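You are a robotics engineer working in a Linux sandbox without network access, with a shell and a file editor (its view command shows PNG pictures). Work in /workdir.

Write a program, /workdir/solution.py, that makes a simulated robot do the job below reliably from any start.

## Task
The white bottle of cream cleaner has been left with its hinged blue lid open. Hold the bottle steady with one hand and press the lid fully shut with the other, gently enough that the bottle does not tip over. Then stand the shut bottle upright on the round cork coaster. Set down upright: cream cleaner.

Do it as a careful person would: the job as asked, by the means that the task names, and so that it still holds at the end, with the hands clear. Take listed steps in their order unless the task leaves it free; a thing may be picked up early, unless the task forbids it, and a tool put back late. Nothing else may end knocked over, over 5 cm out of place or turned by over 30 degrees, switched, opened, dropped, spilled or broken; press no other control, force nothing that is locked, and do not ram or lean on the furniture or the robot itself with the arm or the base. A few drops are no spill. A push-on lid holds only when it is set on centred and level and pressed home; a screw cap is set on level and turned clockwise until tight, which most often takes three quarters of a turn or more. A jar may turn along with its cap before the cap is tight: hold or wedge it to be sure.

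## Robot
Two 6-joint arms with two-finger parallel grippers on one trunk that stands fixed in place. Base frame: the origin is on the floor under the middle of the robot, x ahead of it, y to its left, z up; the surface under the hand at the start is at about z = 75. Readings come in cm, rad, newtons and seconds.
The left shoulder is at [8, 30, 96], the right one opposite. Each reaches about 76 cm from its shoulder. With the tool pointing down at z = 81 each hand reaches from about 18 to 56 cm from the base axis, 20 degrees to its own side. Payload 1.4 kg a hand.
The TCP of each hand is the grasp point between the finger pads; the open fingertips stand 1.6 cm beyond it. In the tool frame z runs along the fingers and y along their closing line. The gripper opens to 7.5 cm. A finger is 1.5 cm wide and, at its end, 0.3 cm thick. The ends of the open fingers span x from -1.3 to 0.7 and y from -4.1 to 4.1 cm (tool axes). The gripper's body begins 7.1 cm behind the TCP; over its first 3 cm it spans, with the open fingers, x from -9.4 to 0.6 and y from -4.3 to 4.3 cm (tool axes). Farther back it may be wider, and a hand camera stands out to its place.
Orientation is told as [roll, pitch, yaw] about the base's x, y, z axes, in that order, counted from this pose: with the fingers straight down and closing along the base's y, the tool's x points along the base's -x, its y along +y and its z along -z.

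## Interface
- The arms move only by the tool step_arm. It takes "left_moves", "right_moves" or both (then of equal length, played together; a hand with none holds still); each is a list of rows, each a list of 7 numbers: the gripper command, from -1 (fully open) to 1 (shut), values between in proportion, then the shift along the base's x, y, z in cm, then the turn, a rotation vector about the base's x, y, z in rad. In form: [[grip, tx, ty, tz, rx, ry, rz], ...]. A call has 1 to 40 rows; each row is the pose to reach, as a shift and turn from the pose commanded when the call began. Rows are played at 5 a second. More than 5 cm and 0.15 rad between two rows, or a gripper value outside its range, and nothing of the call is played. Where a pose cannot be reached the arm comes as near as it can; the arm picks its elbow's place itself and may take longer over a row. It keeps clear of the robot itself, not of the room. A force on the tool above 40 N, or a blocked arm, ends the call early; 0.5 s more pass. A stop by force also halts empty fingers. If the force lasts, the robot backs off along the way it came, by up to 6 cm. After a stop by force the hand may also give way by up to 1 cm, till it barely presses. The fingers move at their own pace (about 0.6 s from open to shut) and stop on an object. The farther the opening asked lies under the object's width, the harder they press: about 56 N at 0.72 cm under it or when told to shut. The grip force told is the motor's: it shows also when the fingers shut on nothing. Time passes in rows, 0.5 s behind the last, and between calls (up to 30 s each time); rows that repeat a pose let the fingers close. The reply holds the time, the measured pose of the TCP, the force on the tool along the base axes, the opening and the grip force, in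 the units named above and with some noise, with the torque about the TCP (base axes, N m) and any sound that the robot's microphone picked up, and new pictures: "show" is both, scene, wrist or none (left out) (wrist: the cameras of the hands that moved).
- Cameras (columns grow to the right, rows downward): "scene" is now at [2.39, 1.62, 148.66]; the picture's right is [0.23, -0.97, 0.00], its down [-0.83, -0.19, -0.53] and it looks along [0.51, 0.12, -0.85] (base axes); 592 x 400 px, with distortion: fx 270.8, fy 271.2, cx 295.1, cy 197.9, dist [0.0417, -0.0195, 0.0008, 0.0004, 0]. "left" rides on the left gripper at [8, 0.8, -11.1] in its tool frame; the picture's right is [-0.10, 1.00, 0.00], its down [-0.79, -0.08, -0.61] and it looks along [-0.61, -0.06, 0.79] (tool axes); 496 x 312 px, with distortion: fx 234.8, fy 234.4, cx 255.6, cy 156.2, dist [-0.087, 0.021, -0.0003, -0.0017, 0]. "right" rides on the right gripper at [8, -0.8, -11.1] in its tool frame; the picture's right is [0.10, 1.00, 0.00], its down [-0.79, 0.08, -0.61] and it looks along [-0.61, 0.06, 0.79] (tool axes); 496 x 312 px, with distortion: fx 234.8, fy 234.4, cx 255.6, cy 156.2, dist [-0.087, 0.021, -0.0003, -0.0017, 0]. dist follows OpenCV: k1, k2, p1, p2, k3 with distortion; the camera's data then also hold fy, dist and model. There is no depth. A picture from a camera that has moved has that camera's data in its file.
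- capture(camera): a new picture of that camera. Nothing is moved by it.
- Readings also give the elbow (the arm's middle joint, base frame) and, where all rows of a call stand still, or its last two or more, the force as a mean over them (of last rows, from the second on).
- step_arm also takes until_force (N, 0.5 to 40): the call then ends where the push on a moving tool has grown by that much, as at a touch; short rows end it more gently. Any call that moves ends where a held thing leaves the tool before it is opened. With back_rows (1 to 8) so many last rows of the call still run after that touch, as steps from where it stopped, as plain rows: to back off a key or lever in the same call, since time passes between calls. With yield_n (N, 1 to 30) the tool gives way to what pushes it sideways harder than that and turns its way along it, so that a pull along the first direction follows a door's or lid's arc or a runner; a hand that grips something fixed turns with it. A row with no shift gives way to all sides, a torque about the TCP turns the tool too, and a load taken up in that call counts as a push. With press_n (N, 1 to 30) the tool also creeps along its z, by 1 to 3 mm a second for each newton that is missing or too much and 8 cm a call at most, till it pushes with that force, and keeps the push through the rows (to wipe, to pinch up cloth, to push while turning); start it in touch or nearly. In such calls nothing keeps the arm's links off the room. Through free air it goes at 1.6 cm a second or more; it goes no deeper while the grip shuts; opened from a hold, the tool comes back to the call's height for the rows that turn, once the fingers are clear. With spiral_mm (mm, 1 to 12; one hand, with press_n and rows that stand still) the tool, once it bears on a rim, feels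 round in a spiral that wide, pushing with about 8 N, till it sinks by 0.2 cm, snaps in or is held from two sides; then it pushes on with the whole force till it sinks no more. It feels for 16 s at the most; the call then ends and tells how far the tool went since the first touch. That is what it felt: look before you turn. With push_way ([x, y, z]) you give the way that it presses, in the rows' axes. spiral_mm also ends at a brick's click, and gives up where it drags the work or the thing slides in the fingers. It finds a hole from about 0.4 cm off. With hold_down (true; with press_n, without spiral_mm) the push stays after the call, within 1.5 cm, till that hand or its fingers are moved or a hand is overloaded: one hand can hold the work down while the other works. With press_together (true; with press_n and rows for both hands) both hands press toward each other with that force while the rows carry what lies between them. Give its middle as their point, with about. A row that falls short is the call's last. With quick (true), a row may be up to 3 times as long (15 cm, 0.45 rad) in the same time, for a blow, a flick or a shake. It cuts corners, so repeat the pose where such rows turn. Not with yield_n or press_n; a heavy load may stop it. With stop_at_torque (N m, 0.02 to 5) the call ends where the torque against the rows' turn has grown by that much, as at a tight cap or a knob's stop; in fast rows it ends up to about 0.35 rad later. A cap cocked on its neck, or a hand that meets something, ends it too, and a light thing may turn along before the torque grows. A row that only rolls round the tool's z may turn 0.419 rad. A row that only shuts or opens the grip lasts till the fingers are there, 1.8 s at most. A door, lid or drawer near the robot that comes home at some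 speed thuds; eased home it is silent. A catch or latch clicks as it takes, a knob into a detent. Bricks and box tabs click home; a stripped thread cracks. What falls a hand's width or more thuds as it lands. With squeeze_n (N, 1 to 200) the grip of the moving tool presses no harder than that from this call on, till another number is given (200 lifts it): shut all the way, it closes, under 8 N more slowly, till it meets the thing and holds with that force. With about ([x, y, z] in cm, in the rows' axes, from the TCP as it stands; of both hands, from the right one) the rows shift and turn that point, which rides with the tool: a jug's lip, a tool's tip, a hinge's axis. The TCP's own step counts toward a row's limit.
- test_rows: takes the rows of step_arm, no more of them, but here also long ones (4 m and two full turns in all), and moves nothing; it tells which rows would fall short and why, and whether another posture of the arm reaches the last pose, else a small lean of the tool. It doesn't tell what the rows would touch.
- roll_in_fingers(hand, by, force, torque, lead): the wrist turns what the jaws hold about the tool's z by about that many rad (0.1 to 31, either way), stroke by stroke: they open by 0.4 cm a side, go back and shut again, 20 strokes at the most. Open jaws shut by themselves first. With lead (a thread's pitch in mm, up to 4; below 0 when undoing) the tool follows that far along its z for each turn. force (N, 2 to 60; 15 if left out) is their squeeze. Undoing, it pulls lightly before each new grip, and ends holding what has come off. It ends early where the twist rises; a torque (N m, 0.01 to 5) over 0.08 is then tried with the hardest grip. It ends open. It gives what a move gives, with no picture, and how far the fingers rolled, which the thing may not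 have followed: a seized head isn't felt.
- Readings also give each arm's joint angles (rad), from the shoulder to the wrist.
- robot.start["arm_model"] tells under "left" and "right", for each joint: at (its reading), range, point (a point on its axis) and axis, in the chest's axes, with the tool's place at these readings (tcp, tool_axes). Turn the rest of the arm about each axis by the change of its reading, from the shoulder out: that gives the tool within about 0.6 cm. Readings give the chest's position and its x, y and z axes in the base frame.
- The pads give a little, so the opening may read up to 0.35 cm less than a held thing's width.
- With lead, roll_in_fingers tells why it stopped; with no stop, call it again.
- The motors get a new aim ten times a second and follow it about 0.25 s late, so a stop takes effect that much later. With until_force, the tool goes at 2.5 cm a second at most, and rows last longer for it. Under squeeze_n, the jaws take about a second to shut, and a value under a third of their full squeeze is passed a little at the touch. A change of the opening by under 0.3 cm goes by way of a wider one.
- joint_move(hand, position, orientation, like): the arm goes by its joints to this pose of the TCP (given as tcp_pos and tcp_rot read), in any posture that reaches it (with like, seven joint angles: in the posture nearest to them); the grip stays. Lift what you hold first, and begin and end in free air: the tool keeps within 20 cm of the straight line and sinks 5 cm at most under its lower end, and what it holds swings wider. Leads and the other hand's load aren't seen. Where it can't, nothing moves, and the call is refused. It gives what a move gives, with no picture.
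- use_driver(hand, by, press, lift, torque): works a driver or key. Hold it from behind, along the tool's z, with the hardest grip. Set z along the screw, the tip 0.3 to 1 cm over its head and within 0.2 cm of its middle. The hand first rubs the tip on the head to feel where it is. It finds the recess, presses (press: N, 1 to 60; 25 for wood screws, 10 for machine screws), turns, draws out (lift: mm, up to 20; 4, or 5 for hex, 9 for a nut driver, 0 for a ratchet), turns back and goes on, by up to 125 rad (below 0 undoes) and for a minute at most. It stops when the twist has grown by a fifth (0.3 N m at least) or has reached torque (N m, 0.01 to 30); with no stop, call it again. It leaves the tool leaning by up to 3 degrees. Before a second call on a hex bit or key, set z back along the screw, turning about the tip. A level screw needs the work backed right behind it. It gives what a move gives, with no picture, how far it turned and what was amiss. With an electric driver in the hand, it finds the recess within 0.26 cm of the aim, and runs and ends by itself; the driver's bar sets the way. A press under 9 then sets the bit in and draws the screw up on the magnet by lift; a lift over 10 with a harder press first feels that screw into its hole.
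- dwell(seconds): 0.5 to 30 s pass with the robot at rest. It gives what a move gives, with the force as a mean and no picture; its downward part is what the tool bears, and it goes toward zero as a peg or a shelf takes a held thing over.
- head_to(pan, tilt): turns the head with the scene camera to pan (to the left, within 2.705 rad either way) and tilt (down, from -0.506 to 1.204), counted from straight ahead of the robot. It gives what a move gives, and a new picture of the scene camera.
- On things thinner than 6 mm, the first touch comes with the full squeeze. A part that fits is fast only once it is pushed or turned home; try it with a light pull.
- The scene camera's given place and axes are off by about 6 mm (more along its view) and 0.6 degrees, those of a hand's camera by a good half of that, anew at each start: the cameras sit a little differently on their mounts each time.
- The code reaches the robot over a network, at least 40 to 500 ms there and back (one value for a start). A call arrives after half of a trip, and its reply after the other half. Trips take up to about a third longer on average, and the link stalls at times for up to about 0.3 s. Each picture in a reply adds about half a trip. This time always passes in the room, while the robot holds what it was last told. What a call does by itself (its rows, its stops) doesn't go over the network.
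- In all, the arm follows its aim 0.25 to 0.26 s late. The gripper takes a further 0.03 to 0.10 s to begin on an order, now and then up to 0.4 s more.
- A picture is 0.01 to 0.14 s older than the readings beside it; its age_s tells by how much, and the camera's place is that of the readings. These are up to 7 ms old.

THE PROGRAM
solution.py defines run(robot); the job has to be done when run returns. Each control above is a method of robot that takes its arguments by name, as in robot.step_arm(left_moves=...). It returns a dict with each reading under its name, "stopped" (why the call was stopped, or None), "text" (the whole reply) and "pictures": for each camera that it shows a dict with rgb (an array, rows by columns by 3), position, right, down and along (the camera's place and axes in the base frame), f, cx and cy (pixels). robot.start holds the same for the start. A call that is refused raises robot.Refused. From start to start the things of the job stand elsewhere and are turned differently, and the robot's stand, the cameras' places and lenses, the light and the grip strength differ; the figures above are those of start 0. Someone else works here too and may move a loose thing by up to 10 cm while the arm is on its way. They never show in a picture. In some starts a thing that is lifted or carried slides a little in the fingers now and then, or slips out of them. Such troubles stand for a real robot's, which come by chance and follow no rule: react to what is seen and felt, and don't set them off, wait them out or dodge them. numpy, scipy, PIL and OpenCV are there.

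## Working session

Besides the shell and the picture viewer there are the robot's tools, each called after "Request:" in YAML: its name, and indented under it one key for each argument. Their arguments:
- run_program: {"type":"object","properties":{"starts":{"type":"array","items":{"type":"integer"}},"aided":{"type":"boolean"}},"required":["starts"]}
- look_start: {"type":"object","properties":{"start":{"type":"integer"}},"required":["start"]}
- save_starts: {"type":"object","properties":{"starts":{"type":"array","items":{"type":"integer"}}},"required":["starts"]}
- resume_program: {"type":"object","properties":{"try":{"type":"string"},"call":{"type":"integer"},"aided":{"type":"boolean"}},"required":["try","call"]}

Start 0 reads:
time_s: 0.0
left_tcp_pos: [39.76, 29.97, 88.52]
left_tcp_rot: [0.005, -0.004, -0.009]
left_ft_force: [0.2, -1.0, 0.2]
left_wrist_torque: [-0.02, -0.04, -0.02]
left_gripper_width: 7.5
left_finger_force: 0.0
left_joint angles: [0.005, 0.466, 0.0, 1.628, 1.044, 1.576, -0.003]
left_elbow: [19.79, 29.9, 119.6]
right_tcp_pos: [39.82, -29.78, 88.43]
right_tcp_rot: [0.005, -0.005, 0.009]
right_ft_force: [0.2, 0.9, 0.6]
right_wrist_torque: [-0.01, -0.01, 0.0]
right_gripper_width: 7.5
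right_finger_force: 0.1
right_joint angles: [0.005, 0.468, 0.0, 1.628, 1.04, 1.566, -0.005]
right_elbow: [19.9, -29.9, 119.61]
chest position: [0.0, -0.0, 95.99]
chest axes: [[1.0, 0.0, 0.0], [0.0, 1.0, 0.0], [0.0, 0.0, 1.0]]
head pan, tilt: [0.227, 1.016]
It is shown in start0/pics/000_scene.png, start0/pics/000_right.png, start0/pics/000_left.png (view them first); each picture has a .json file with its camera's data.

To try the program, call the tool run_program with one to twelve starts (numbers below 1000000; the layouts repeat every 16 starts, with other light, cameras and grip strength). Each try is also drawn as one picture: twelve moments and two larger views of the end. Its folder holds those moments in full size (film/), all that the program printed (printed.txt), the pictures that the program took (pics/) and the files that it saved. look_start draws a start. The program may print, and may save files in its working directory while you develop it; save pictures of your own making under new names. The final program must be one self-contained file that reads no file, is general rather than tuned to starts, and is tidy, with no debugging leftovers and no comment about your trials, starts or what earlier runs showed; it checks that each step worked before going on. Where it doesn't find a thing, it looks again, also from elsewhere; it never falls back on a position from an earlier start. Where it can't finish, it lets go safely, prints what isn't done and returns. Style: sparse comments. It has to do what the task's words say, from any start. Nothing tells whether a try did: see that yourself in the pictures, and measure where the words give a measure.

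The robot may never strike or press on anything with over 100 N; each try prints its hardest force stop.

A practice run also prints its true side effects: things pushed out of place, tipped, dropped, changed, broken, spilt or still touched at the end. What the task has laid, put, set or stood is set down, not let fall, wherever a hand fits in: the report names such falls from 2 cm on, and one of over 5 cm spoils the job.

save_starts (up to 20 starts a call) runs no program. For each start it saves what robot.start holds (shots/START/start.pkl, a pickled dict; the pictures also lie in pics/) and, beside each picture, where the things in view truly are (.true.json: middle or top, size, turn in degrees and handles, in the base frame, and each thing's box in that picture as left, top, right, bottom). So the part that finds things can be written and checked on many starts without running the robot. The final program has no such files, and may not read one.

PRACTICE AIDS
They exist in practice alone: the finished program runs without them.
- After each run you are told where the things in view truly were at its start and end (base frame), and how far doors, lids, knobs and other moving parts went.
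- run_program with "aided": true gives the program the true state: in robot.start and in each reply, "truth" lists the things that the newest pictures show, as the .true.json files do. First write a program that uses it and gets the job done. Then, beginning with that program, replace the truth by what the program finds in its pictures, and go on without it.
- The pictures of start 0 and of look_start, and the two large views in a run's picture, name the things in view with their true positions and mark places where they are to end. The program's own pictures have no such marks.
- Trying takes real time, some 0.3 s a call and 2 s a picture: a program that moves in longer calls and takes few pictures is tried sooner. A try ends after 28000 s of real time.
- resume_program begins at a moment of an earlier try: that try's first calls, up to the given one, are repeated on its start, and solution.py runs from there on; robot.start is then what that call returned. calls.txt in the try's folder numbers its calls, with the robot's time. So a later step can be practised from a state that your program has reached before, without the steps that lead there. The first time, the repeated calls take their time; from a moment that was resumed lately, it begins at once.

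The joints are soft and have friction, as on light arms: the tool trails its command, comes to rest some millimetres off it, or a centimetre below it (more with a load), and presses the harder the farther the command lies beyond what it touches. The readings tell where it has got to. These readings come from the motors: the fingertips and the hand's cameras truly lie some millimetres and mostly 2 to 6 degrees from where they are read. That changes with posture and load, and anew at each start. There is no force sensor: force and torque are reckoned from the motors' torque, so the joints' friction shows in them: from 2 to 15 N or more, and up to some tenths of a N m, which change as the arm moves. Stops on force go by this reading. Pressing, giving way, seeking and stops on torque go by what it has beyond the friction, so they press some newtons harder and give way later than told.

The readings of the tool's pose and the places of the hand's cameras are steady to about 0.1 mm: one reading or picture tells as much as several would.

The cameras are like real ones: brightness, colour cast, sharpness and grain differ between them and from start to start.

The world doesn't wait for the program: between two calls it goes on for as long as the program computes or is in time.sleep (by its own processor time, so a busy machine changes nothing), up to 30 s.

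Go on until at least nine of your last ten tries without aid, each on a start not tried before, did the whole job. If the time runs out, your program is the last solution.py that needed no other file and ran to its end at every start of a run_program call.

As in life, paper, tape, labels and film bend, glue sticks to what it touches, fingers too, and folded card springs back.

```bash
cd /workdir; ls -laR . | head -50; cat start0/pics/*.json; nproc; free -g; python3 -c "import numpy, scipy, cv2, PIL; print(numpy.__version__, scipy.__version__, cv2.__version__, PIL.__version__)"; python3 --version; pip list 2>/dev/null | head -50
```

```text
.:
total 16
drwxr-xr-x  4 agent agent 4096 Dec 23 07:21 .
drwxr-xr-x 22 root  root  4096 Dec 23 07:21 ..
drwxr-xr-x  2 agent agent 4096 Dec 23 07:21 pics
drwxr-xr-x  3 agent agent 4096 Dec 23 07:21 start0

./pics:
total 8
drwxr-xr-x 2 agent agent 4096 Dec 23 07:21 .
drwxr-xr-x 4 agent agent 4096 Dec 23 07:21 ..

./start0:
total 12
drwxr-xr-x 3 agent agent 4096 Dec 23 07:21 .
drwxr-xr-x 4 agent agent 4096 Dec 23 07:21 ..
drwxr-xr-x 2 agent agent 4096 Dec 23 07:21 pics

./start0/pics:
total 668
drwxr-xr-x 2 agent agent   4096 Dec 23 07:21 .
drwxr-xr-x 3 agent agent   4096 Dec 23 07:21 ..
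-rw-r--r-- 1 agent agent    273 Jan  1  1970 000_left.json
-rw-r--r-- 1 agent agent 197728 Jan  1  1970 000_left.png
-rw-r--r-- 1 agent agent    273 Jan  1  1970 000_right.json
-rw-r--r-- 1 agent agent 164579 Jan  1  1970 000_right.png
-rw-r--r-- 1 agent agent    271 Jan  1  1970 000_scene.json
-rw-r--r-- 1 agent agent 292439 Jan  1  1970 000_scene.png
{"position": [31.71, 30.75, 99.58], "right": [0.1071, 0.9942, 0.0069], "down": [0.7843, -0.0887, 0.6139], "along": [0.611, -0.0603, -0.7893], "f": 234.8, "cx": 255.6, "cy": 156.2, "fy": 234.4, "dist": [-0.087, 0.021, -0.0003, -0.0017, 0], "model": "radial", "age_s": 0.032}{"position": [31.71, -30.77, 99.56], "right": [-0.1053, 0.9944, 0.0055], "down": [0.7837, 0.0796, 0.616], "along": [0.6122, 0.0691, -0.7877], "f": 234.8, "cx": 255.6, "cy": 156.2, "fy": 234.4, "dist": [-0.087, 0.021, -0.0003, -0.0017, 0], "model": "radial", "age_s": 0.047}{"position": [2.39, 1.62, 148.66], "right": [0.2253, -0.9743, 0.0], "down": [-0.8283, -0.1915, -0.5266], "along": [0.513, 0.1186, -0.8501], "f": 270.8, "cx": 295.1, "cy": 197.9, "fy": 271.2, "dist": [0.0417, -0.0195, 0.0008, 0.0004, 0], "model": "radial", "age_s": 0.031}2
               total        used        free      shared  buff/cache   available
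Mem:               3           0           3           0           0           3
Swap:              0           0           0
2.3.5 1.16.1 4.12.0 12.3.0
Python 3.13.15
```

View /workdir/start0/pics/000_scene.png

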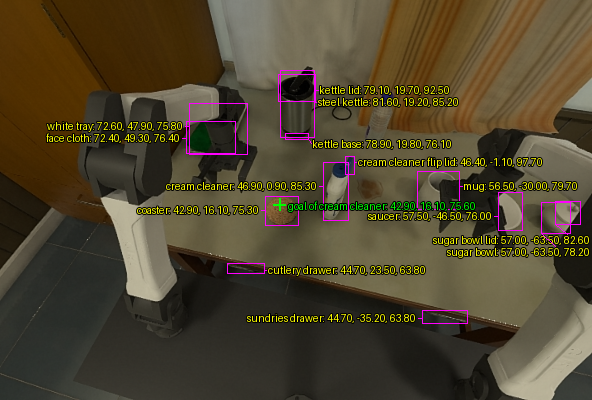

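View /workdir/start0/pics/000_right.png

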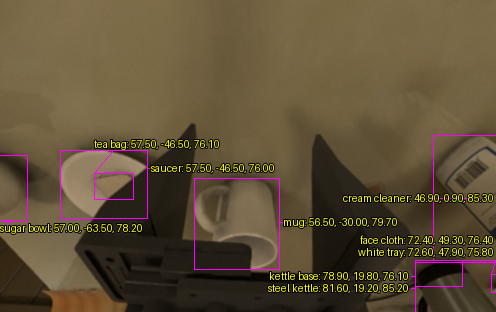

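View /workdir/start0/pics/000_left.png

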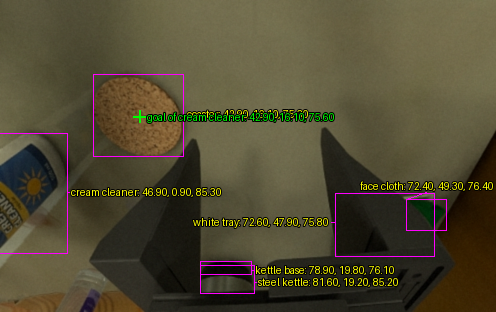

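Request:
save_starts:
  starts: [0,1,2,3,4,5,6,7,8,9,10,11,12,13,14,15]

```text
shots/0: start.pkl, pics/000_scene.true.json, pics/000_right.true.json, pics/000_left.true.json
shots/1: start.pkl, pics/000_scene.true.json, pics/000_right.true.json, pics/000_left.true.json
shots/2: start.pkl, pics/000_scene.true.json, pics/000_right.true.json, pics/000_left.true.json
shots/3: start.pkl, pics/000_scene.true.json, pics/000_right.true.json, pics/000_left.true.json
shots/4: start.pkl, pics/000_scene.true.json, pics/000_right.true.json, pics/000_left.true.json
shots/5: start.pkl, pics/000_scene.true.json, pics/000_right.true.json, pics/000_left.true.json
shots/6: start.pkl, pics/000_scene.true.json, pics/000_right.true.json, pics/000_left.true.json
shots/7: start.pkl, pics/000_scene.true.json, pics/000_right.true.json, pics/000_left.true.json
shots/8: start.pkl, pics/000_scene.true.json, pics/000_right.true.json, pics/000_left.true.json
shots/9: start.pkl, pics/000_scene.true.json, pics/000_right.true.json, pics/000_left.true.json
shots/10: start.pkl, pics/000_scene.true.json, pics/000_right.true.json, pics/000_left.true.json
shots/11: start.pkl, pics/000_scene.true.json, pics/000_right.true.json, pics/000_left.true.json
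shots/12: start.pkl, pics/000_scene.true.json, pics/000_right.true.json, pics/000_left.true.json
shots/13: start.pkl, pics/000_scene.true.json, pics/000_right.true.json, pics/000_left.true.json
shots/14: start.pkl, pics/000_scene.true.json, pics/000_right.true.json, pics/000_left.true.json
shots/15: start.pkl, pics/000_scene.true.json, pics/000_right.true.json, pics/000_left.true.json
```

```bash
cd /workdir; ls shots/0 shots/0/pics; cat shots/0/pics/000_scene.true.json; echo; python3 -c "
import pickle
s=pickle.load(open('shots/0/start.pkl','rb'))
for k,v in s.items():
    if k=='pictures':
        for c,p in v.items(): print(c,{a:(b if a!='rgb' else b.shape) for a,b in p.items()})
    else: print(k,repr(v))
"
```

```text
shots/0:
pics
start.pkl

shots/0/pics:
000_left.json
000_left.png
000_left.true.json
000_right.json
000_right.png
000_right.true.json
000_scene.json
000_scene.png
000_scene.true.json
{"time_s": 0.0, "things": [{"name": "cream cleaner", "centre": [46.9, 0.9, 85.3], "size": [8.0, 4.6, 20.5], "yaw": 167.0, "tilt": 0, "foot_top_z": [75.0, 95.5], "box": [323, 162, 348, 220]}, {"name": "cream cleaner flip lid", "centre": [46.4, -1.1, 97.7], "handles": [[46.6, -0.4, 99.8]], "moves": "turns", "axis": [0.97, -0.22, 0.0], "pivot": [46.5, -1.0, 95.7], "now": 80.0, "shut_open": [0.0, 150.0], "box": [345, 156, 354, 174]}, {"name": "coaster", "top": [42.9, 16.1, 75.6], "size": [8.0, 8.0], "yaw": 68.0}, {"name": "coaster", "centre": [42.9, 16.1, 75.3], "size": [10.0, 10.0, 0.6], "yaw": 68.0, "tilt": 0, "foot_top_z": [75.0, 75.6], "box": [265, 196, 298, 225]}, {"name": "mug", "centre": [56.5, -30.0, 79.7], "size": [11.6, 7.8, 9.5], "yaw": -125.0, "tilt": 0, "foot_top_z": [75.0, 84.5], "handles": [[53.4, -34.4, 80.5]], "box": [417, 171, 459, 209]}, {"name": "sundries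 drawer", "centre": [44.7, -35.2, 63.8], "handles": [[25.5, -35.2, 65.7]], "moves": "slides", "axis": [-1.0, 0.0, 0.0], "now": 0.0, "shut_open": [0.0, 31.0], "box": [422, 310, 467, 323]}, {"name": "cutlery drawer", "centre": [44.7, 23.5, 63.8], "handles": [[25.5, 23.5, 65.7]], "moves": "slides", "axis": [-1.0, 0.0, 0.0], "now": 0.0, "shut_open": [0.0, 31.0], "box": [227, 263, 264, 273]}, {"name": "tea bag", "centre": [57.5, -46.5, 76.1], "corners": [[60.2, -48.5, 76.1], [58.3, -43.2, 76.1], [54.8, -44.5, 76.1], [56.7, -49.8, 76.1]], "top_z": 76.5}, {"name": "saucer", "centre": [57.5, -46.5, 76.0], "size": [15.0, 14.8, 2.0], "yaw": -90.0, "tilt": 0, "foot_top_z": [75.0, 77.0], "box": [498, 192, 522, 230]}, {"name": "sugar bowl lid", "centre": [57.0, -63.5, 82.6], "size": [7.8, 7.8, 3.6], "yaw": -90.0, "tilt": 0, "foot_top_z": [80.8, 84.4], "handles": [[57.0, -63.5, 84.0]], "box": [555, 201, 580, 224]}, {"name": "sugar bowl", "centre": [57.0, -63.5, 78.2], "size": [8.9, 8.9, 6.5], "yaw": -90.0, "tilt": 0, "foot_top_z": [75.0, 81.5], "box": [541, 202, 570, 233]}, {"name": "white tray", "centre": [72.6, 47.9, 75.8], "size": [13.6, 28.8, 1.7], "yaw": -87.0, "tilt": 0, "foot_top_z": [75.0, 76.7], "box": [189, 103, 247, 154]}, {"name": "face cloth", "centre": [72.4, 49.3, 76.4], "corners": [[85.1, 42.9, 76.5], [85.7, 54.9, 77.3], [60.0, 55.2, 78.3], [59.5, 43.4, 76.3]], "top_z": 78.3, "own_corners": [[58.9, 44.6, 77.3], [59.1, 53.7, 77.3], [85.3, 53.6, 77.0], [85.0, 44.4, 76.7]], "lies_open": 0.36, "box": [186, 121, 235, 153]}, {"name": "kettle lid", "centre": [79.1, 19.7, 92.5], "size": [11.4, 11.9, 5.2], "yaw": -13.0, "tilt": 0, "foot_top_z": [89.9, 95.1], "handles": [[79.1, 19.8, 94.3]], "box": [278, 74, 315, 101]}, {"name": "kettle base", "centre": [78.9, 19.8, 76.1], "size":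 [10.6, 10.6, 2.2], "yaw": -13.0, "tilt": 0, "foot_top_z": [75.0, 77.1], "box": [285, 133, 308, 139]}, {"name": "steel kettle", "centre": [81.6, 19.2, 85.2], "size": [16.8, 11.3, 17.9], "yaw": -13.0, "tilt": 0, "foot_top_z": [76.3, 94.1], "handles": [[88.7, 17.5, 86.8]], "box": [280, 70, 314, 137]}]}
stopped None
text 'time_s: 0.0\nleft_tcp_pos: [39.76, 29.97, 88.52]\nleft_tcp_rot: [0.005, -0.004, -0.009]\nleft_ft_force: [0.2, -1.0, 0.2]\nleft_wrist_torque: [-0.02, -0.04, -0.02]\nleft_gripper_width: 7.5\nleft_finger_force: 0.0\nleft_joint angles: [0.005, 0.466, 0.0, 1.628, 1.044, 1.576, -0.003]\nleft_elbow: [19.79, 29.9, 119.6]\nright_tcp_pos: [39.82, -29.78, 88.43]\nright_tcp_rot: [0.005, -0.005, 0.009]\nright_ft_force: [0.2, 0.9, 0.6]\nright_wrist_torque: [-0.01, -0.01, 0.0]\nright_gripper_width: 7.5\nright_finger_force: 0.1\nright_joint angles: [0.005, 0.468, 0.0, 1.628, 1.04, 1.566, -0.005]\nright_elbow: [19.9, -29.9, 119.61]\nchest position: [0.0, -0.0, 95.99]\nchest axes: [[1.0, 0.0, 0.0], [0.0, 1.0, 0.0], [0.0, 0.0, 1.0]]\nhead pan, tilt: [0.227, 1.016]'
time_s 0.0
left_tcp_pos [39.76, 29.97, 88.52]
left_tcp_rot [0.005, -0.004, -0.009]
left_ft_force [0.2, -1.0, 0.2]
left_wrist_torque [-0.02, -0.04, -0.02]
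left_gripper_width 7.5
left_finger_force 0.0
left_joint angles [0.005, 0.466, 0.0, 1.628, 1.044, 1.576, -0.003]
left_elbow [19.79, 29.9, 119.6]
right_tcp_pos [39.82, -29.78, 88.43]
right_tcp_rot [0.005, -0.005, 0.009]
right_ft_force [0.2, 0.9, 0.6]
right_wrist_torque [-0.01, -0.01, 0.0]
right_gripper_width 7.5
right_finger_force 0.1
right_joint angles [0.005, 0.468, 0.0, 1.628, 1.04, 1.566, -0.005]
right_elbow [19.9, -29.9, 119.61]
chest position [0.0, -0.0, 95.99]
chest axes [[1.0, 0.0, 0.0], [0.0, 1.0, 0.0], [0.0, 0.0, 1.0]]
head pan, tilt [0.227, 1.016]
scene {'position': array([  2.39,   1.62, 148.66]), 'right': array([ 0.2253, -0.9743,  0.    ]), 'down': array([-0.8283, -0.1915, -0.5266]), 'along': array([ 0.513 ,  0.1186, -0.8501]), 'f': 270.8, 'cx': 295.1, 'cy': 197.9, 'fy': 271.2, 'dist': array([ 0.0417, -0.0195,  0.0008,  0.0004,  0.    ]), 'model': 'radial', 'age_s': 0.031, 'rgb': (400, 592, 3)}
right {'position': array([ 31.71, -30.77,  99.56]), 'right': array([-0.1053,  0.9944,  0.0055]), 'down': array([0.7837, 0.0796, 0.616 ]), 'along': array([ 0.6122,  0.0691, -0.7877]), 'f': 234.8, 'cx': 255.6, 'cy': 156.2, 'fy': 234.4, 'dist': array([-0.087 ,  0.021 , -0.0003, -0.0017,  0.    ]), 'model': 'radial', 'age_s': 0.047, 'rgb': (312, 496, 3)}
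left {'position': array([31.71, 30.75, 99.58]), 'right': array([0.1071, 0.9942, 0.0069]), 'down': array([ 0.7843, -0.0887,  0.6139]), 'along': array([ 0.611 , -0.0603, -0.7893]), 'f': 234.8, 'cx': 255.6, 'cy': 156.2, 'fy': 234.4, 'dist': array([-0.087 ,  0.021 , -0.0003, -0.0017,  0.    ]), 'model': 'radial', 'age_s': 0.032, 'rgb': (312, 496, 3)}
arm_model {'left': {'at': [0.00506, 0.4653, 0.0, 1.62822, 1.04441, 1.57656, -0.00384], 'range': [[-2.58309, 3.01942], [-1.53589, 2.05949], [0.0, 0.0], [0.03491, 3.05433], [-1.53589, 1.53589], [0.03491, 3.10669], [-2.05949, 2.05949]], 'point': [[6.0, 30.0, -4.09], [8.0, 29.99, 0.0], [8.0, 29.99, 0.0], [19.84, 29.93, 23.59], [44.07, 29.8, 16.57], [48.05, 29.79, 9.18], [44.11, 29.83, 5.64]], 'axis': [[0.0, 0.0, -1.0], [0.0051, 1.0, 0.0], [0.0, 0.0, 0.0], [0.0051, 1.0, 0.0], [0.0051, 1.0, 0.0], [1.0, -0.0051, 0.0038], [-0.0038, -0.0057, 1.0]], 'slides': [False, False, False, False, False, False, False], 'tcp': [39.76, 29.94, -7.48], 'tool_axes': [[-1.0, 0.009, -0.0038], [0.0089, 0.9999, 0.0057], [0.0038, 0.0057, -1.0]]}, 'right': {'at': [0.00454, 0.46722, 0.0, 1.62839, 1.04091, 1.56539, -0.00436], 'range': [[-2.58309, 3.01942], [-1.53589, 2.05949], [0.0, 0.0], [0.03491, 3.05433], [-1.53589, 1.53589], [0.03491, 3.10669], [-2.05949, 2.05949]], 'point': [[6.0, -30.0, -4.09], [8.0, -29.99, 0.0], [8.0, -29.99, 0.0], [19.89, -29.93, 23.57], [44.1, -29.82, 16.49], [48.09, -29.81, 9.11], [44.16, -29.81, 5.56]], 'axis': [[0.0, 0.0, 1.0], [-0.0046, 1.0, 0.0], [0.0, 0.0, 0.0], [-0.0046, 1.0, 0.0], [-0.0046, 1.0, 0.0], [-1.0, -0.0046, -0.0052], [0.0051, 0.0054, -1.0]], 'slides': [False, False, False, False, False, False, False], 'tcp': [39.82, -29.77, -7.57], 'tool_axes': [[-0.9999, -0.009, -0.0052], [-0.009, 0.9999, 0.0054], [0.0051, 0.0054, -1.0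]]}}
```

```bash
cd /workdir; cat > summ.py <<'E'
import json,pickle,sys,numpy as np
for i in map(int,sys.argv[1:]):
    s=pickle.load(open(f'shots/{i}/start.pkl','rb'))
    th={}
    for c in ('scene','left','right'):
        for t in json.load(open(f'shots/{i}/pics/000_{c}.true.json'))['things']:
            if 'top' in t: continue
            th.setdefault(t['name'],t)
    b=th['cream cleaner'];l=th.get('cream cleaner flip lid');c=th.get('coaster')
    print(i,'bottle',b['centre'],b['size'],b['yaw'],'foot',b['foot_top_z'],'| coaster',c and c['centre'],c and c['size'],'head',s['head pan, tilt'],'tcp',s['left_tcp_pos'],s['right_tcp_pos'],s['chest position'])
    if l: print('    lid',l['centre'],'h',l['handles'],'axis',l['axis'],'pivot',l['pivot'],'now',l['now'],l['shut_open'])
    print('    ',[(n,t['centre']) for n,t in th.items() if not n.startswith('cream') and n!='coaster' and 'drawer' not in n])
E
python3 summ.py $(seq 0 15)
python3 -c "
from PIL import Image
for k in range(4):
    W=Image.new('RGB',(592*2,800))
    for j in range(4):
        W.paste(Image.open(f'shots/{k*4+j}/pics/000_scene.png'),(j%2*592,j//2*400))
    W.save(f'pics/sheet{k}.png')
"
```

```text
0 bottle [46.9, 0.9, 85.3] [8.0, 4.6, 20.5] 167.0 foot [75.0, 95.5] | coaster [42.9, 16.1, 75.3] [10.0, 10.0, 0.6] head [0.227, 1.016] tcp [39.76, 29.97, 88.52] [39.82, -29.78, 88.43] [0.0, -0.0, 95.99]
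    lid [46.4, -1.1, 97.7] h [[46.6, -0.4, 99.8]] axis [0.97, -0.22, 0.0] pivot [46.5, -1.0, 95.7] now 80.0 [0.0, 150.0]
     [('mug', [56.5, -30.0, 79.7]), ('tea bag', [57.5, -46.5, 76.1]), ('saucer', [57.5, -46.5, 76.0]), ('sugar bowl lid', [57.0, -63.5, 82.6]), ('sugar bowl', [57.0, -63.5, 78.2]), ('white tray', [72.6, 47.9, 75.8]), ('face cloth', [72.4, 49.3, 76.4]), ('kettle lid', [79.1, 19.7, 92.5]), ('kettle base', [78.9, 19.8, 76.1]), ('steel kettle', [81.6, 19.2, 85.2])]
1 bottle [42.1, -5.8, 85.3] [8.0, 4.6, 20.5] -180.0 foot [75.0, 95.5] | coaster [38.5, 5.4, 75.3] [10.0, 10.0, 0.6] head [-0.307, 1.044] tcp [39.93, 29.83, 89.3] [40.08, -30.12, 88.98] [-0.01, 0.01, 96.0]
    lid [42.1, -7.8, 97.7] h [[42.1, -7.1, 99.8]] axis [1.0, 0.0, 0.0] pivot [42.1, -7.8, 95.7] now 80.0 [0.0, 150.0]
     [('mug', [56.5, -40.0, 79.7]), ('tea bag', [57.5, -56.5, 76.1]), ('saucer', [57.5, -56.5, 76.0]), ('face cloth', [72.4, 39.3, 76.4]), ('white tray', [72.6, 37.9, 75.8]), ('water bottle', [77.4, -18.9, 85.4]), ('bottle cap', [77.4, -18.9, 95.5]), ('kettle lid', [79.1, 9.7, 92.5])]
2 bottle [49.3, -1.3, 85.3] [8.0, 4.6, 20.5] -13.0 foot [75.0, 95.5] | coaster [44.9, 25.8, 75.3] [10.0, 10.0, 0.6] head [0.351, 0.977] tcp [39.68, 29.96, 88.54] [39.73, -30.29, 88.47] [-0.01, -0.0, 95.98]
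    lid [49.8, 0.7, 97.7] h [[49.6, 0.0, 99.8]] axis [-0.97, 0.23, 0.0] pivot [49.8, 0.6, 95.7] now 80.0 [0.0, 150.0]
     [('mug', [56.5, -30.0, 79.7]), ('tea bag', [57.5, -46.5, 76.1]), ('saucer', [57.5, -46.5, 76.0]), ('sugar bowl lid', [57.0, -63.5, 82.6]), ('sugar bowl', [57.0, -63.5, 78.2]), ('white tray', [72.6, 47.9, 75.8]), ('face cloth', [72.4, 49.3, 76.4]), ('kettle lid', [79.1, 19.7, 92.5]), ('kettle base', [78.9, 19.8, 76.1]), ('steel kettle', [81.6, 19.2, 85.2])]
3 bottle [47.5, -11.1, 85.3] [8.0, 4.6, 20.5] -77.0 foot [75.0, 95.5] | coaster [47.7, 4.5, 75.3] [10.0, 10.0, 0.6] head [0.169, 0.815] tcp [39.76, 30.11, 88.56] [39.81, -30.09, 88.46] [0.01, -0.0, 96.0]
    lid [49.5, -10.6, 97.7] h [[48.8, -10.8, 99.8]] axis [-0.22, 0.97, 0.0] pivot [49.4, -10.7, 95.7] now 80.0 [0.0, 150.0]
     [('mug', [66.5, -40.0, 79.7]), ('tea bag', [67.5, -56.5, 76.1]), ('saucer', [67.5, -56.5, 76.0])]
4 bottle [44.4, -1.0, 85.3] [8.0, 4.6, 20.5] 93.0 foot [75.0, 95.5] | coaster [48.2, 16.8, 75.3] [10.0, 10.0, 0.6] head [0.192, 1.059] tcp [39.87, 29.91, 88.61] [39.72, -30.05, 88.5] [-0.02, 0.01, 96.01]
    lid [42.4, -1.1, 97.7] h [[43.1, -1.1, 99.8]] axis [0.05, -1.0, 0.0] pivot [42.4, -1.1, 95.7] now 80.0 [0.0, 150.0]
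     [('mug', [56.5, -30.0, 79.7]), ('tea bag', [57.5, -46.5, 76.1]), ('saucer', [57.5, -46.5, 76.0]), ('sugar bowl lid', [57.0, -63.5, 82.6]), ('sugar bowl', [57.0, -63.5, 78.2]), ('white tray', [72.6, 47.9, 75.8]), ('face cloth', [72.4, 49.3, 76.4]), ('kettle lid', [79.1, 19.7, 92.5]), ('kettle base', [78.9, 19.8, 76.1]), ('steel kettle', [81.6, 19.2, 85.2])]
5 bottle [57.5, -10.3, 85.3] [8.0, 4.6, 20.5] 104.0 foot [75.0, 95.5] | coaster [46.9, 11.6, 75.3] [10.0, 10.0, 0.6] head [-0.066, 0.78] tcp [39.32, 30.34, 89.02] [39.4, -30.32, 88.47] [0.02, 0.01, 95.99]
    lid [55.5, -10.8, 97.7] h [[56.2, -10.6, 99.8]] axis [0.24, -0.97, 0.0] pivot [55.6, -10.8, 95.7] now 80.0 [0.0, 150.0]
     [('mug', [66.5, -35.0, 79.7]), ('saucer', [67.5, -51.5, 76.0])]
6 bottle [46.6, -1.5, 85.3] [8.0, 4.6, 20.5] 72.0 foot [75.0, 95.5] | coaster [51.4, 12.5, 75.3] [10.0, 10.0, 0.6] head [0.173, 0.977] tcp [39.84, 30.26, 88.44] [39.86, -29.85, 88.44] [-0.01, 0.01, 96.0]
    lid [44.7, -0.9, 97.7] h [[45.4, -1.1, 99.8]] axis [-0.32, -0.95, 0.0] pivot [44.7, -0.9, 95.7] now 80.0 [0.0, 150.0]
     [('mug', [61.5, -30.0, 79.7]), ('tea bag', [62.5, -46.5, 76.1]), ('saucer', [62.5, -46.5, 76.0]), ('sugar bowl lid', [62.0, -63.5, 82.6]), ('sugar bowl', [62.0, -63.5, 78.2]), ('white tray', [77.6, 47.9, 75.8]), ('face cloth', [77.4, 49.3, 76.4])]
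7 bottle [41.8, -3.4, 85.3] [8.0, 4.6, 20.5] 19.0 foot [75.0, 95.5] | coaster [48.9, 10.5, 75.3] [10.0, 10.0, 0.6] head [0.33, 1.194] tcp [39.89, 29.97, 88.66] [39.42, -30.0, 88.47] [0.01, 0.01, 96.0]
    lid [41.1, -1.5, 97.7] h [[41.4, -2.2, 99.8]] axis [-0.94, -0.33, 0.0] pivot [41.1, -1.5, 95.7] now 80.0 [0.0, 150.0]
     [('mug', [61.5, -30.0, 79.7]), ('saucer', [62.5, -46.5, 76.0]), ('sugar bowl lid', [62.0, -63.5, 82.6]), ('sugar bowl', [62.0, -63.5, 78.2]), ('white tray', [77.6, 47.9, 75.8]), ('face cloth', [77.4, 49.3, 76.4])]
8 bottle [52.2, -6.6, 85.3] [8.0, 4.6, 20.5] 81.0 foot [75.0, 95.5] | coaster [52.9, 13.6, 75.3] [10.0, 10.0, 0.6] head [0.33, 0.93] tcp [39.38, 29.88, 89.12] [39.81, -30.13, 88.43] [-0.02, 0.01, 96.01]
    lid [50.2, -6.3, 97.7] h [[50.9, -6.4, 99.8]] axis [-0.16, -0.99, 0.0] pivot [50.2, -6.3, 95.7] now 80.0 [0.0, 150.0]
     [('mug', [66.5, -40.0, 79.7]), ('tea bag', [67.5, -56.5, 76.1]), ('saucer', [67.5, -56.5, 76.0])]
9 bottle [50.6, -6.5, 85.3] [8.0, 4.6, 20.5] 12.0 foot [75.0, 95.5] | coaster [42.0, 8.3, 75.3] [10.0, 10.0, 0.6] head [0.052, 1.129] tcp [39.7, 30.32, 88.5] [39.82, -30.19, 88.44] [0.0, 0.0, 95.98]
    lid [50.2, -4.5, 97.7] h [[50.3, -5.2, 99.8]] axis [-0.98, -0.21, 0.0] pivot [50.2, -4.5, 95.7] now 80.0 [0.0, 150.0]
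     [('mug', [61.5, -40.0, 79.7]), ('tea bag', [62.5, -56.5, 76.1]), ('saucer', [62.5, -56.5, 76.0]), ('face cloth', [77.4, 39.3, 76.4]), ('white tray', [77.6, 37.9, 75.8]), ('water bottle', [82.4, -18.9, 85.4]), ('bottle cap', [82.4, -18.9, 95.5])]
10 bottle [47.9, -7.8, 85.3] [8.0, 4.6, 20.5] 83.0 foot [75.0, 95.5] | coaster [48.6, 13.2, 75.3] [10.0, 10.0, 0.6] head [0.106, 1.122] tcp [39.61, 30.12, 88.54] [39.78, -30.24, 88.46] [0.01, 0.0, 96.01]
    lid [45.9, -7.5, 97.7] h [[46.6, -7.6, 99.8]] axis [-0.13, -0.99, 0.0] pivot [45.9, -7.5, 95.7] now 80.0 [0.0, 150.0]
     [('mug', [61.5, -40.0, 79.7]), ('tea bag', [62.5, -56.5, 76.1]), ('saucer', [62.5, -56.5, 76.0]), ('face cloth', [77.4, 39.3, 76.4]), ('white tray', [77.6, 37.9, 75.8]), ('water bottle', [82.4, -18.9, 85.4]), ('bottle cap', [82.4, -18.9, 95.5])]
11 bottle [50.9, -3.2, 85.3] [8.0, 4.6, 20.5] -29.0 foot [75.0, 95.5] | coaster [45.2, 16.1, 75.3] [10.0, 10.0, 0.6] head [-0.187, 0.806] tcp [39.81, 30.3, 88.48] [39.66, -30.11, 88.41] [0.01, 0.01, 95.99]
    lid [51.9, -1.4, 97.7] h [[51.5, -2.1, 99.8]] axis [-0.87, 0.49, 0.0] pivot [51.9, -1.5, 95.7] now 80.0 [0.0, 150.0]
     [('mug', [61.5, -30.0, 79.7]), ('saucer', [62.5, -46.5, 76.0]), ('sugar bowl lid', [62.0, -63.5, 82.6]), ('sugar bowl', [62.0, -63.5, 78.2]), ('white tray', [77.6, 47.9, 75.8]), ('face cloth', [77.4, 49.3, 76.4])]
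12 bottle [55.2, -6.3, 85.3] [8.0, 4.6, 20.5] 25.0 foot [75.0, 95.5] | coaster [69.3, 3.0, 75.3] [10.0, 10.0, 0.6] head [0.232, 0.812] tcp [39.76, 30.15, 88.53] [39.94, -30.29, 88.46] [0.0, 0.01, 95.99]
    lid [54.4, -4.5, 97.7] h [[54.7, -5.1, 99.8]] axis [-0.9, -0.43, 0.0] pivot [54.4, -4.5, 95.7] now 80.0 [0.0, 150.0]
     [('mug', [47.0, -40.0, 79.7]), ('tea bag', [36.1, -52.3, 76.1]), ('saucer', [36.1, -52.3, 76.0]), ('water bottle', [76.7, -39.8, 85.4]), ('bottle cap', [76.7, -39.8, 95.5])]
13 bottle [48.1, -5.8, 85.3] [8.0, 4.6, 20.5] 136.0 foot [75.0, 95.5] | coaster [47.7, 13.2, 75.3] [10.0, 10.0, 0.6] head [-0.209, 0.852] tcp [39.87, 29.71, 88.55] [39.77, -30.22, 88.43] [0.01, 0.01, 96.0]
    lid [46.7, -7.3, 97.7] h [[47.2, -6.7, 99.8]] axis [0.72, -0.69, 0.0] pivot [46.7, -7.2, 95.7] now 80.0 [0.0, 150.0]
     [('mug', [66.5, -30.0, 79.7]), ('saucer', [67.5, -46.5, 76.0]), ('sugar bowl lid', [67.0, -63.5, 82.6]), ('sugar bowl', [67.0, -63.5, 78.2])]
14 bottle [52.5, -5.8, 85.3] [8.0, 4.6, 20.5] -11.0 foot [75.0, 95.5] | coaster [51.5, 20.2, 75.3] [10.0, 10.0, 0.6] head [0.15, 0.794] tcp [39.65, 29.74, 88.46] [39.66, -30.36, 88.45] [-0.0, 0.0, 95.99]
    lid [52.9, -3.8, 97.7] h [[52.7, -4.5, 99.8]] axis [-0.98, 0.19, 0.0] pivot [52.9, -3.8, 95.7] now 80.0 [0.0, 150.0]
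     [('mug', [66.5, -35.0, 79.7]), ('tea bag', [67.5, -51.5, 76.1]), ('saucer', [67.5, -51.5, 76.0])]
15 bottle [41.2, -10.8, 85.3] [8.0, 4.6, 20.5] -174.0 foot [75.0, 95.5] | coaster [44.2, 19.8, 75.3] [10.0, 10.0, 0.6] head [0.133, 0.955] tcp [39.76, 30.01, 88.47] [39.72, -30.05, 88.45] [0.01, -0.01, 96.01]
    lid [41.4, -12.8, 97.7] h [[41.3, -12.1, 99.8]] axis [0.99, 0.1, 0.0] pivot [41.4, -12.8, 95.7] now 80.0 [0.0, 150.0]
     [('mug', [61.5, -35.0, 79.7]), ('tea bag', [62.5, -51.5, 76.1]), ('saucer', [62.5, -51.5, 76.0]), ('white tray', [77.6, 42.9, 75.8]), ('face cloth', [77.4, 44.3, 76.4]), ('sugar bowl lid', [62.0, -68.5, 82.6])]
```

View /workdir/pics/sheet0.png

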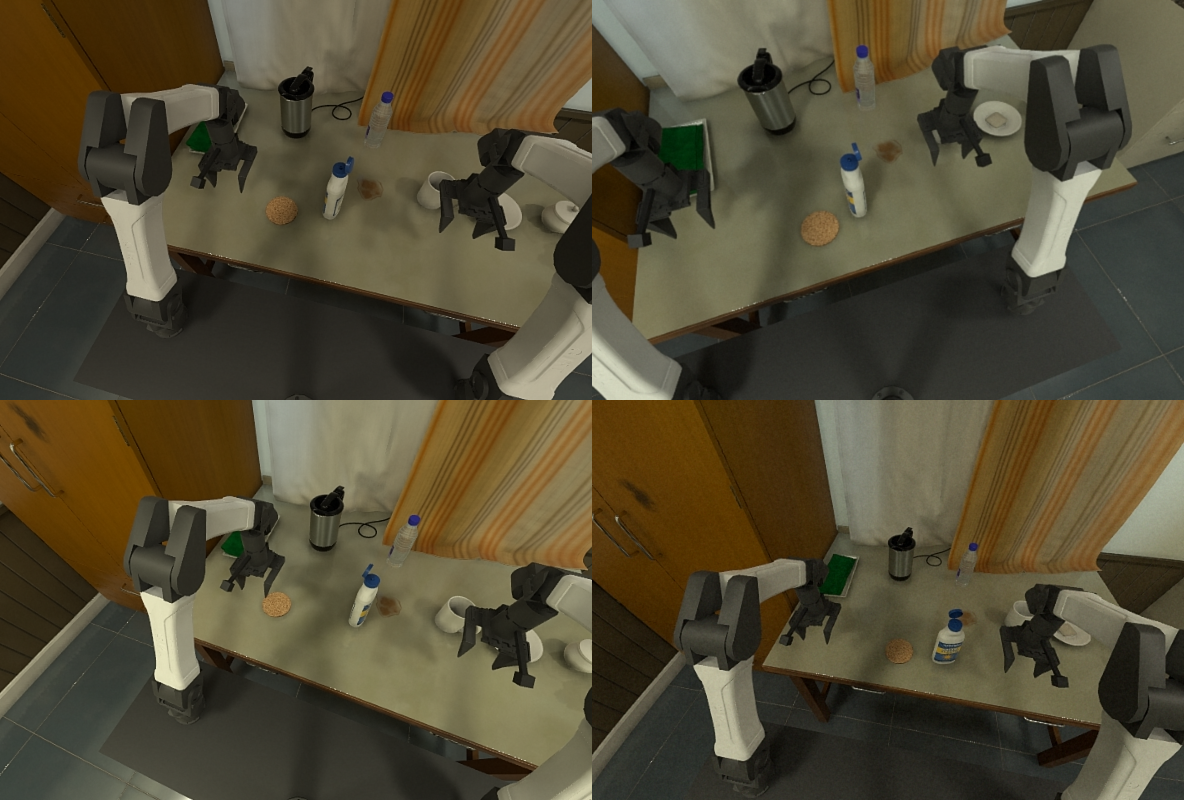

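```bash
cd /workdir; python3 -c "
from PIL import Image
import json
W=Image.new('RGB',(8*200,2*300))
for i in range(16):
    t=[t for t in json.load(open(f'shots/{i}/pics/000_scene.true.json'))['things'] if t['name']=='cream cleaner'][0]
    l,tp,r,b=t['box'];cx,cy=(l+r)//2,(tp+b)//2-4
    W.paste(Image.open(f'shots/{i}/pics/000_scene.png').crop((cx-30,cy-45,cx+30,cy+45)).resize((200,300),Image.BICUBIC),(i%8*200,i//8*300))
W.save('pics/zoom.png')
W=Image.new('RGB',(4*400,3*270))
for j,i in enumerate(range(4,16)):
    W.paste(Image.open(f'shots/{i}/pics/000_scene.png').resize((400,270)),(j%4*400,j//4*270))
W.save('pics/sheetall.png')
"
```

```text
(no output)
```

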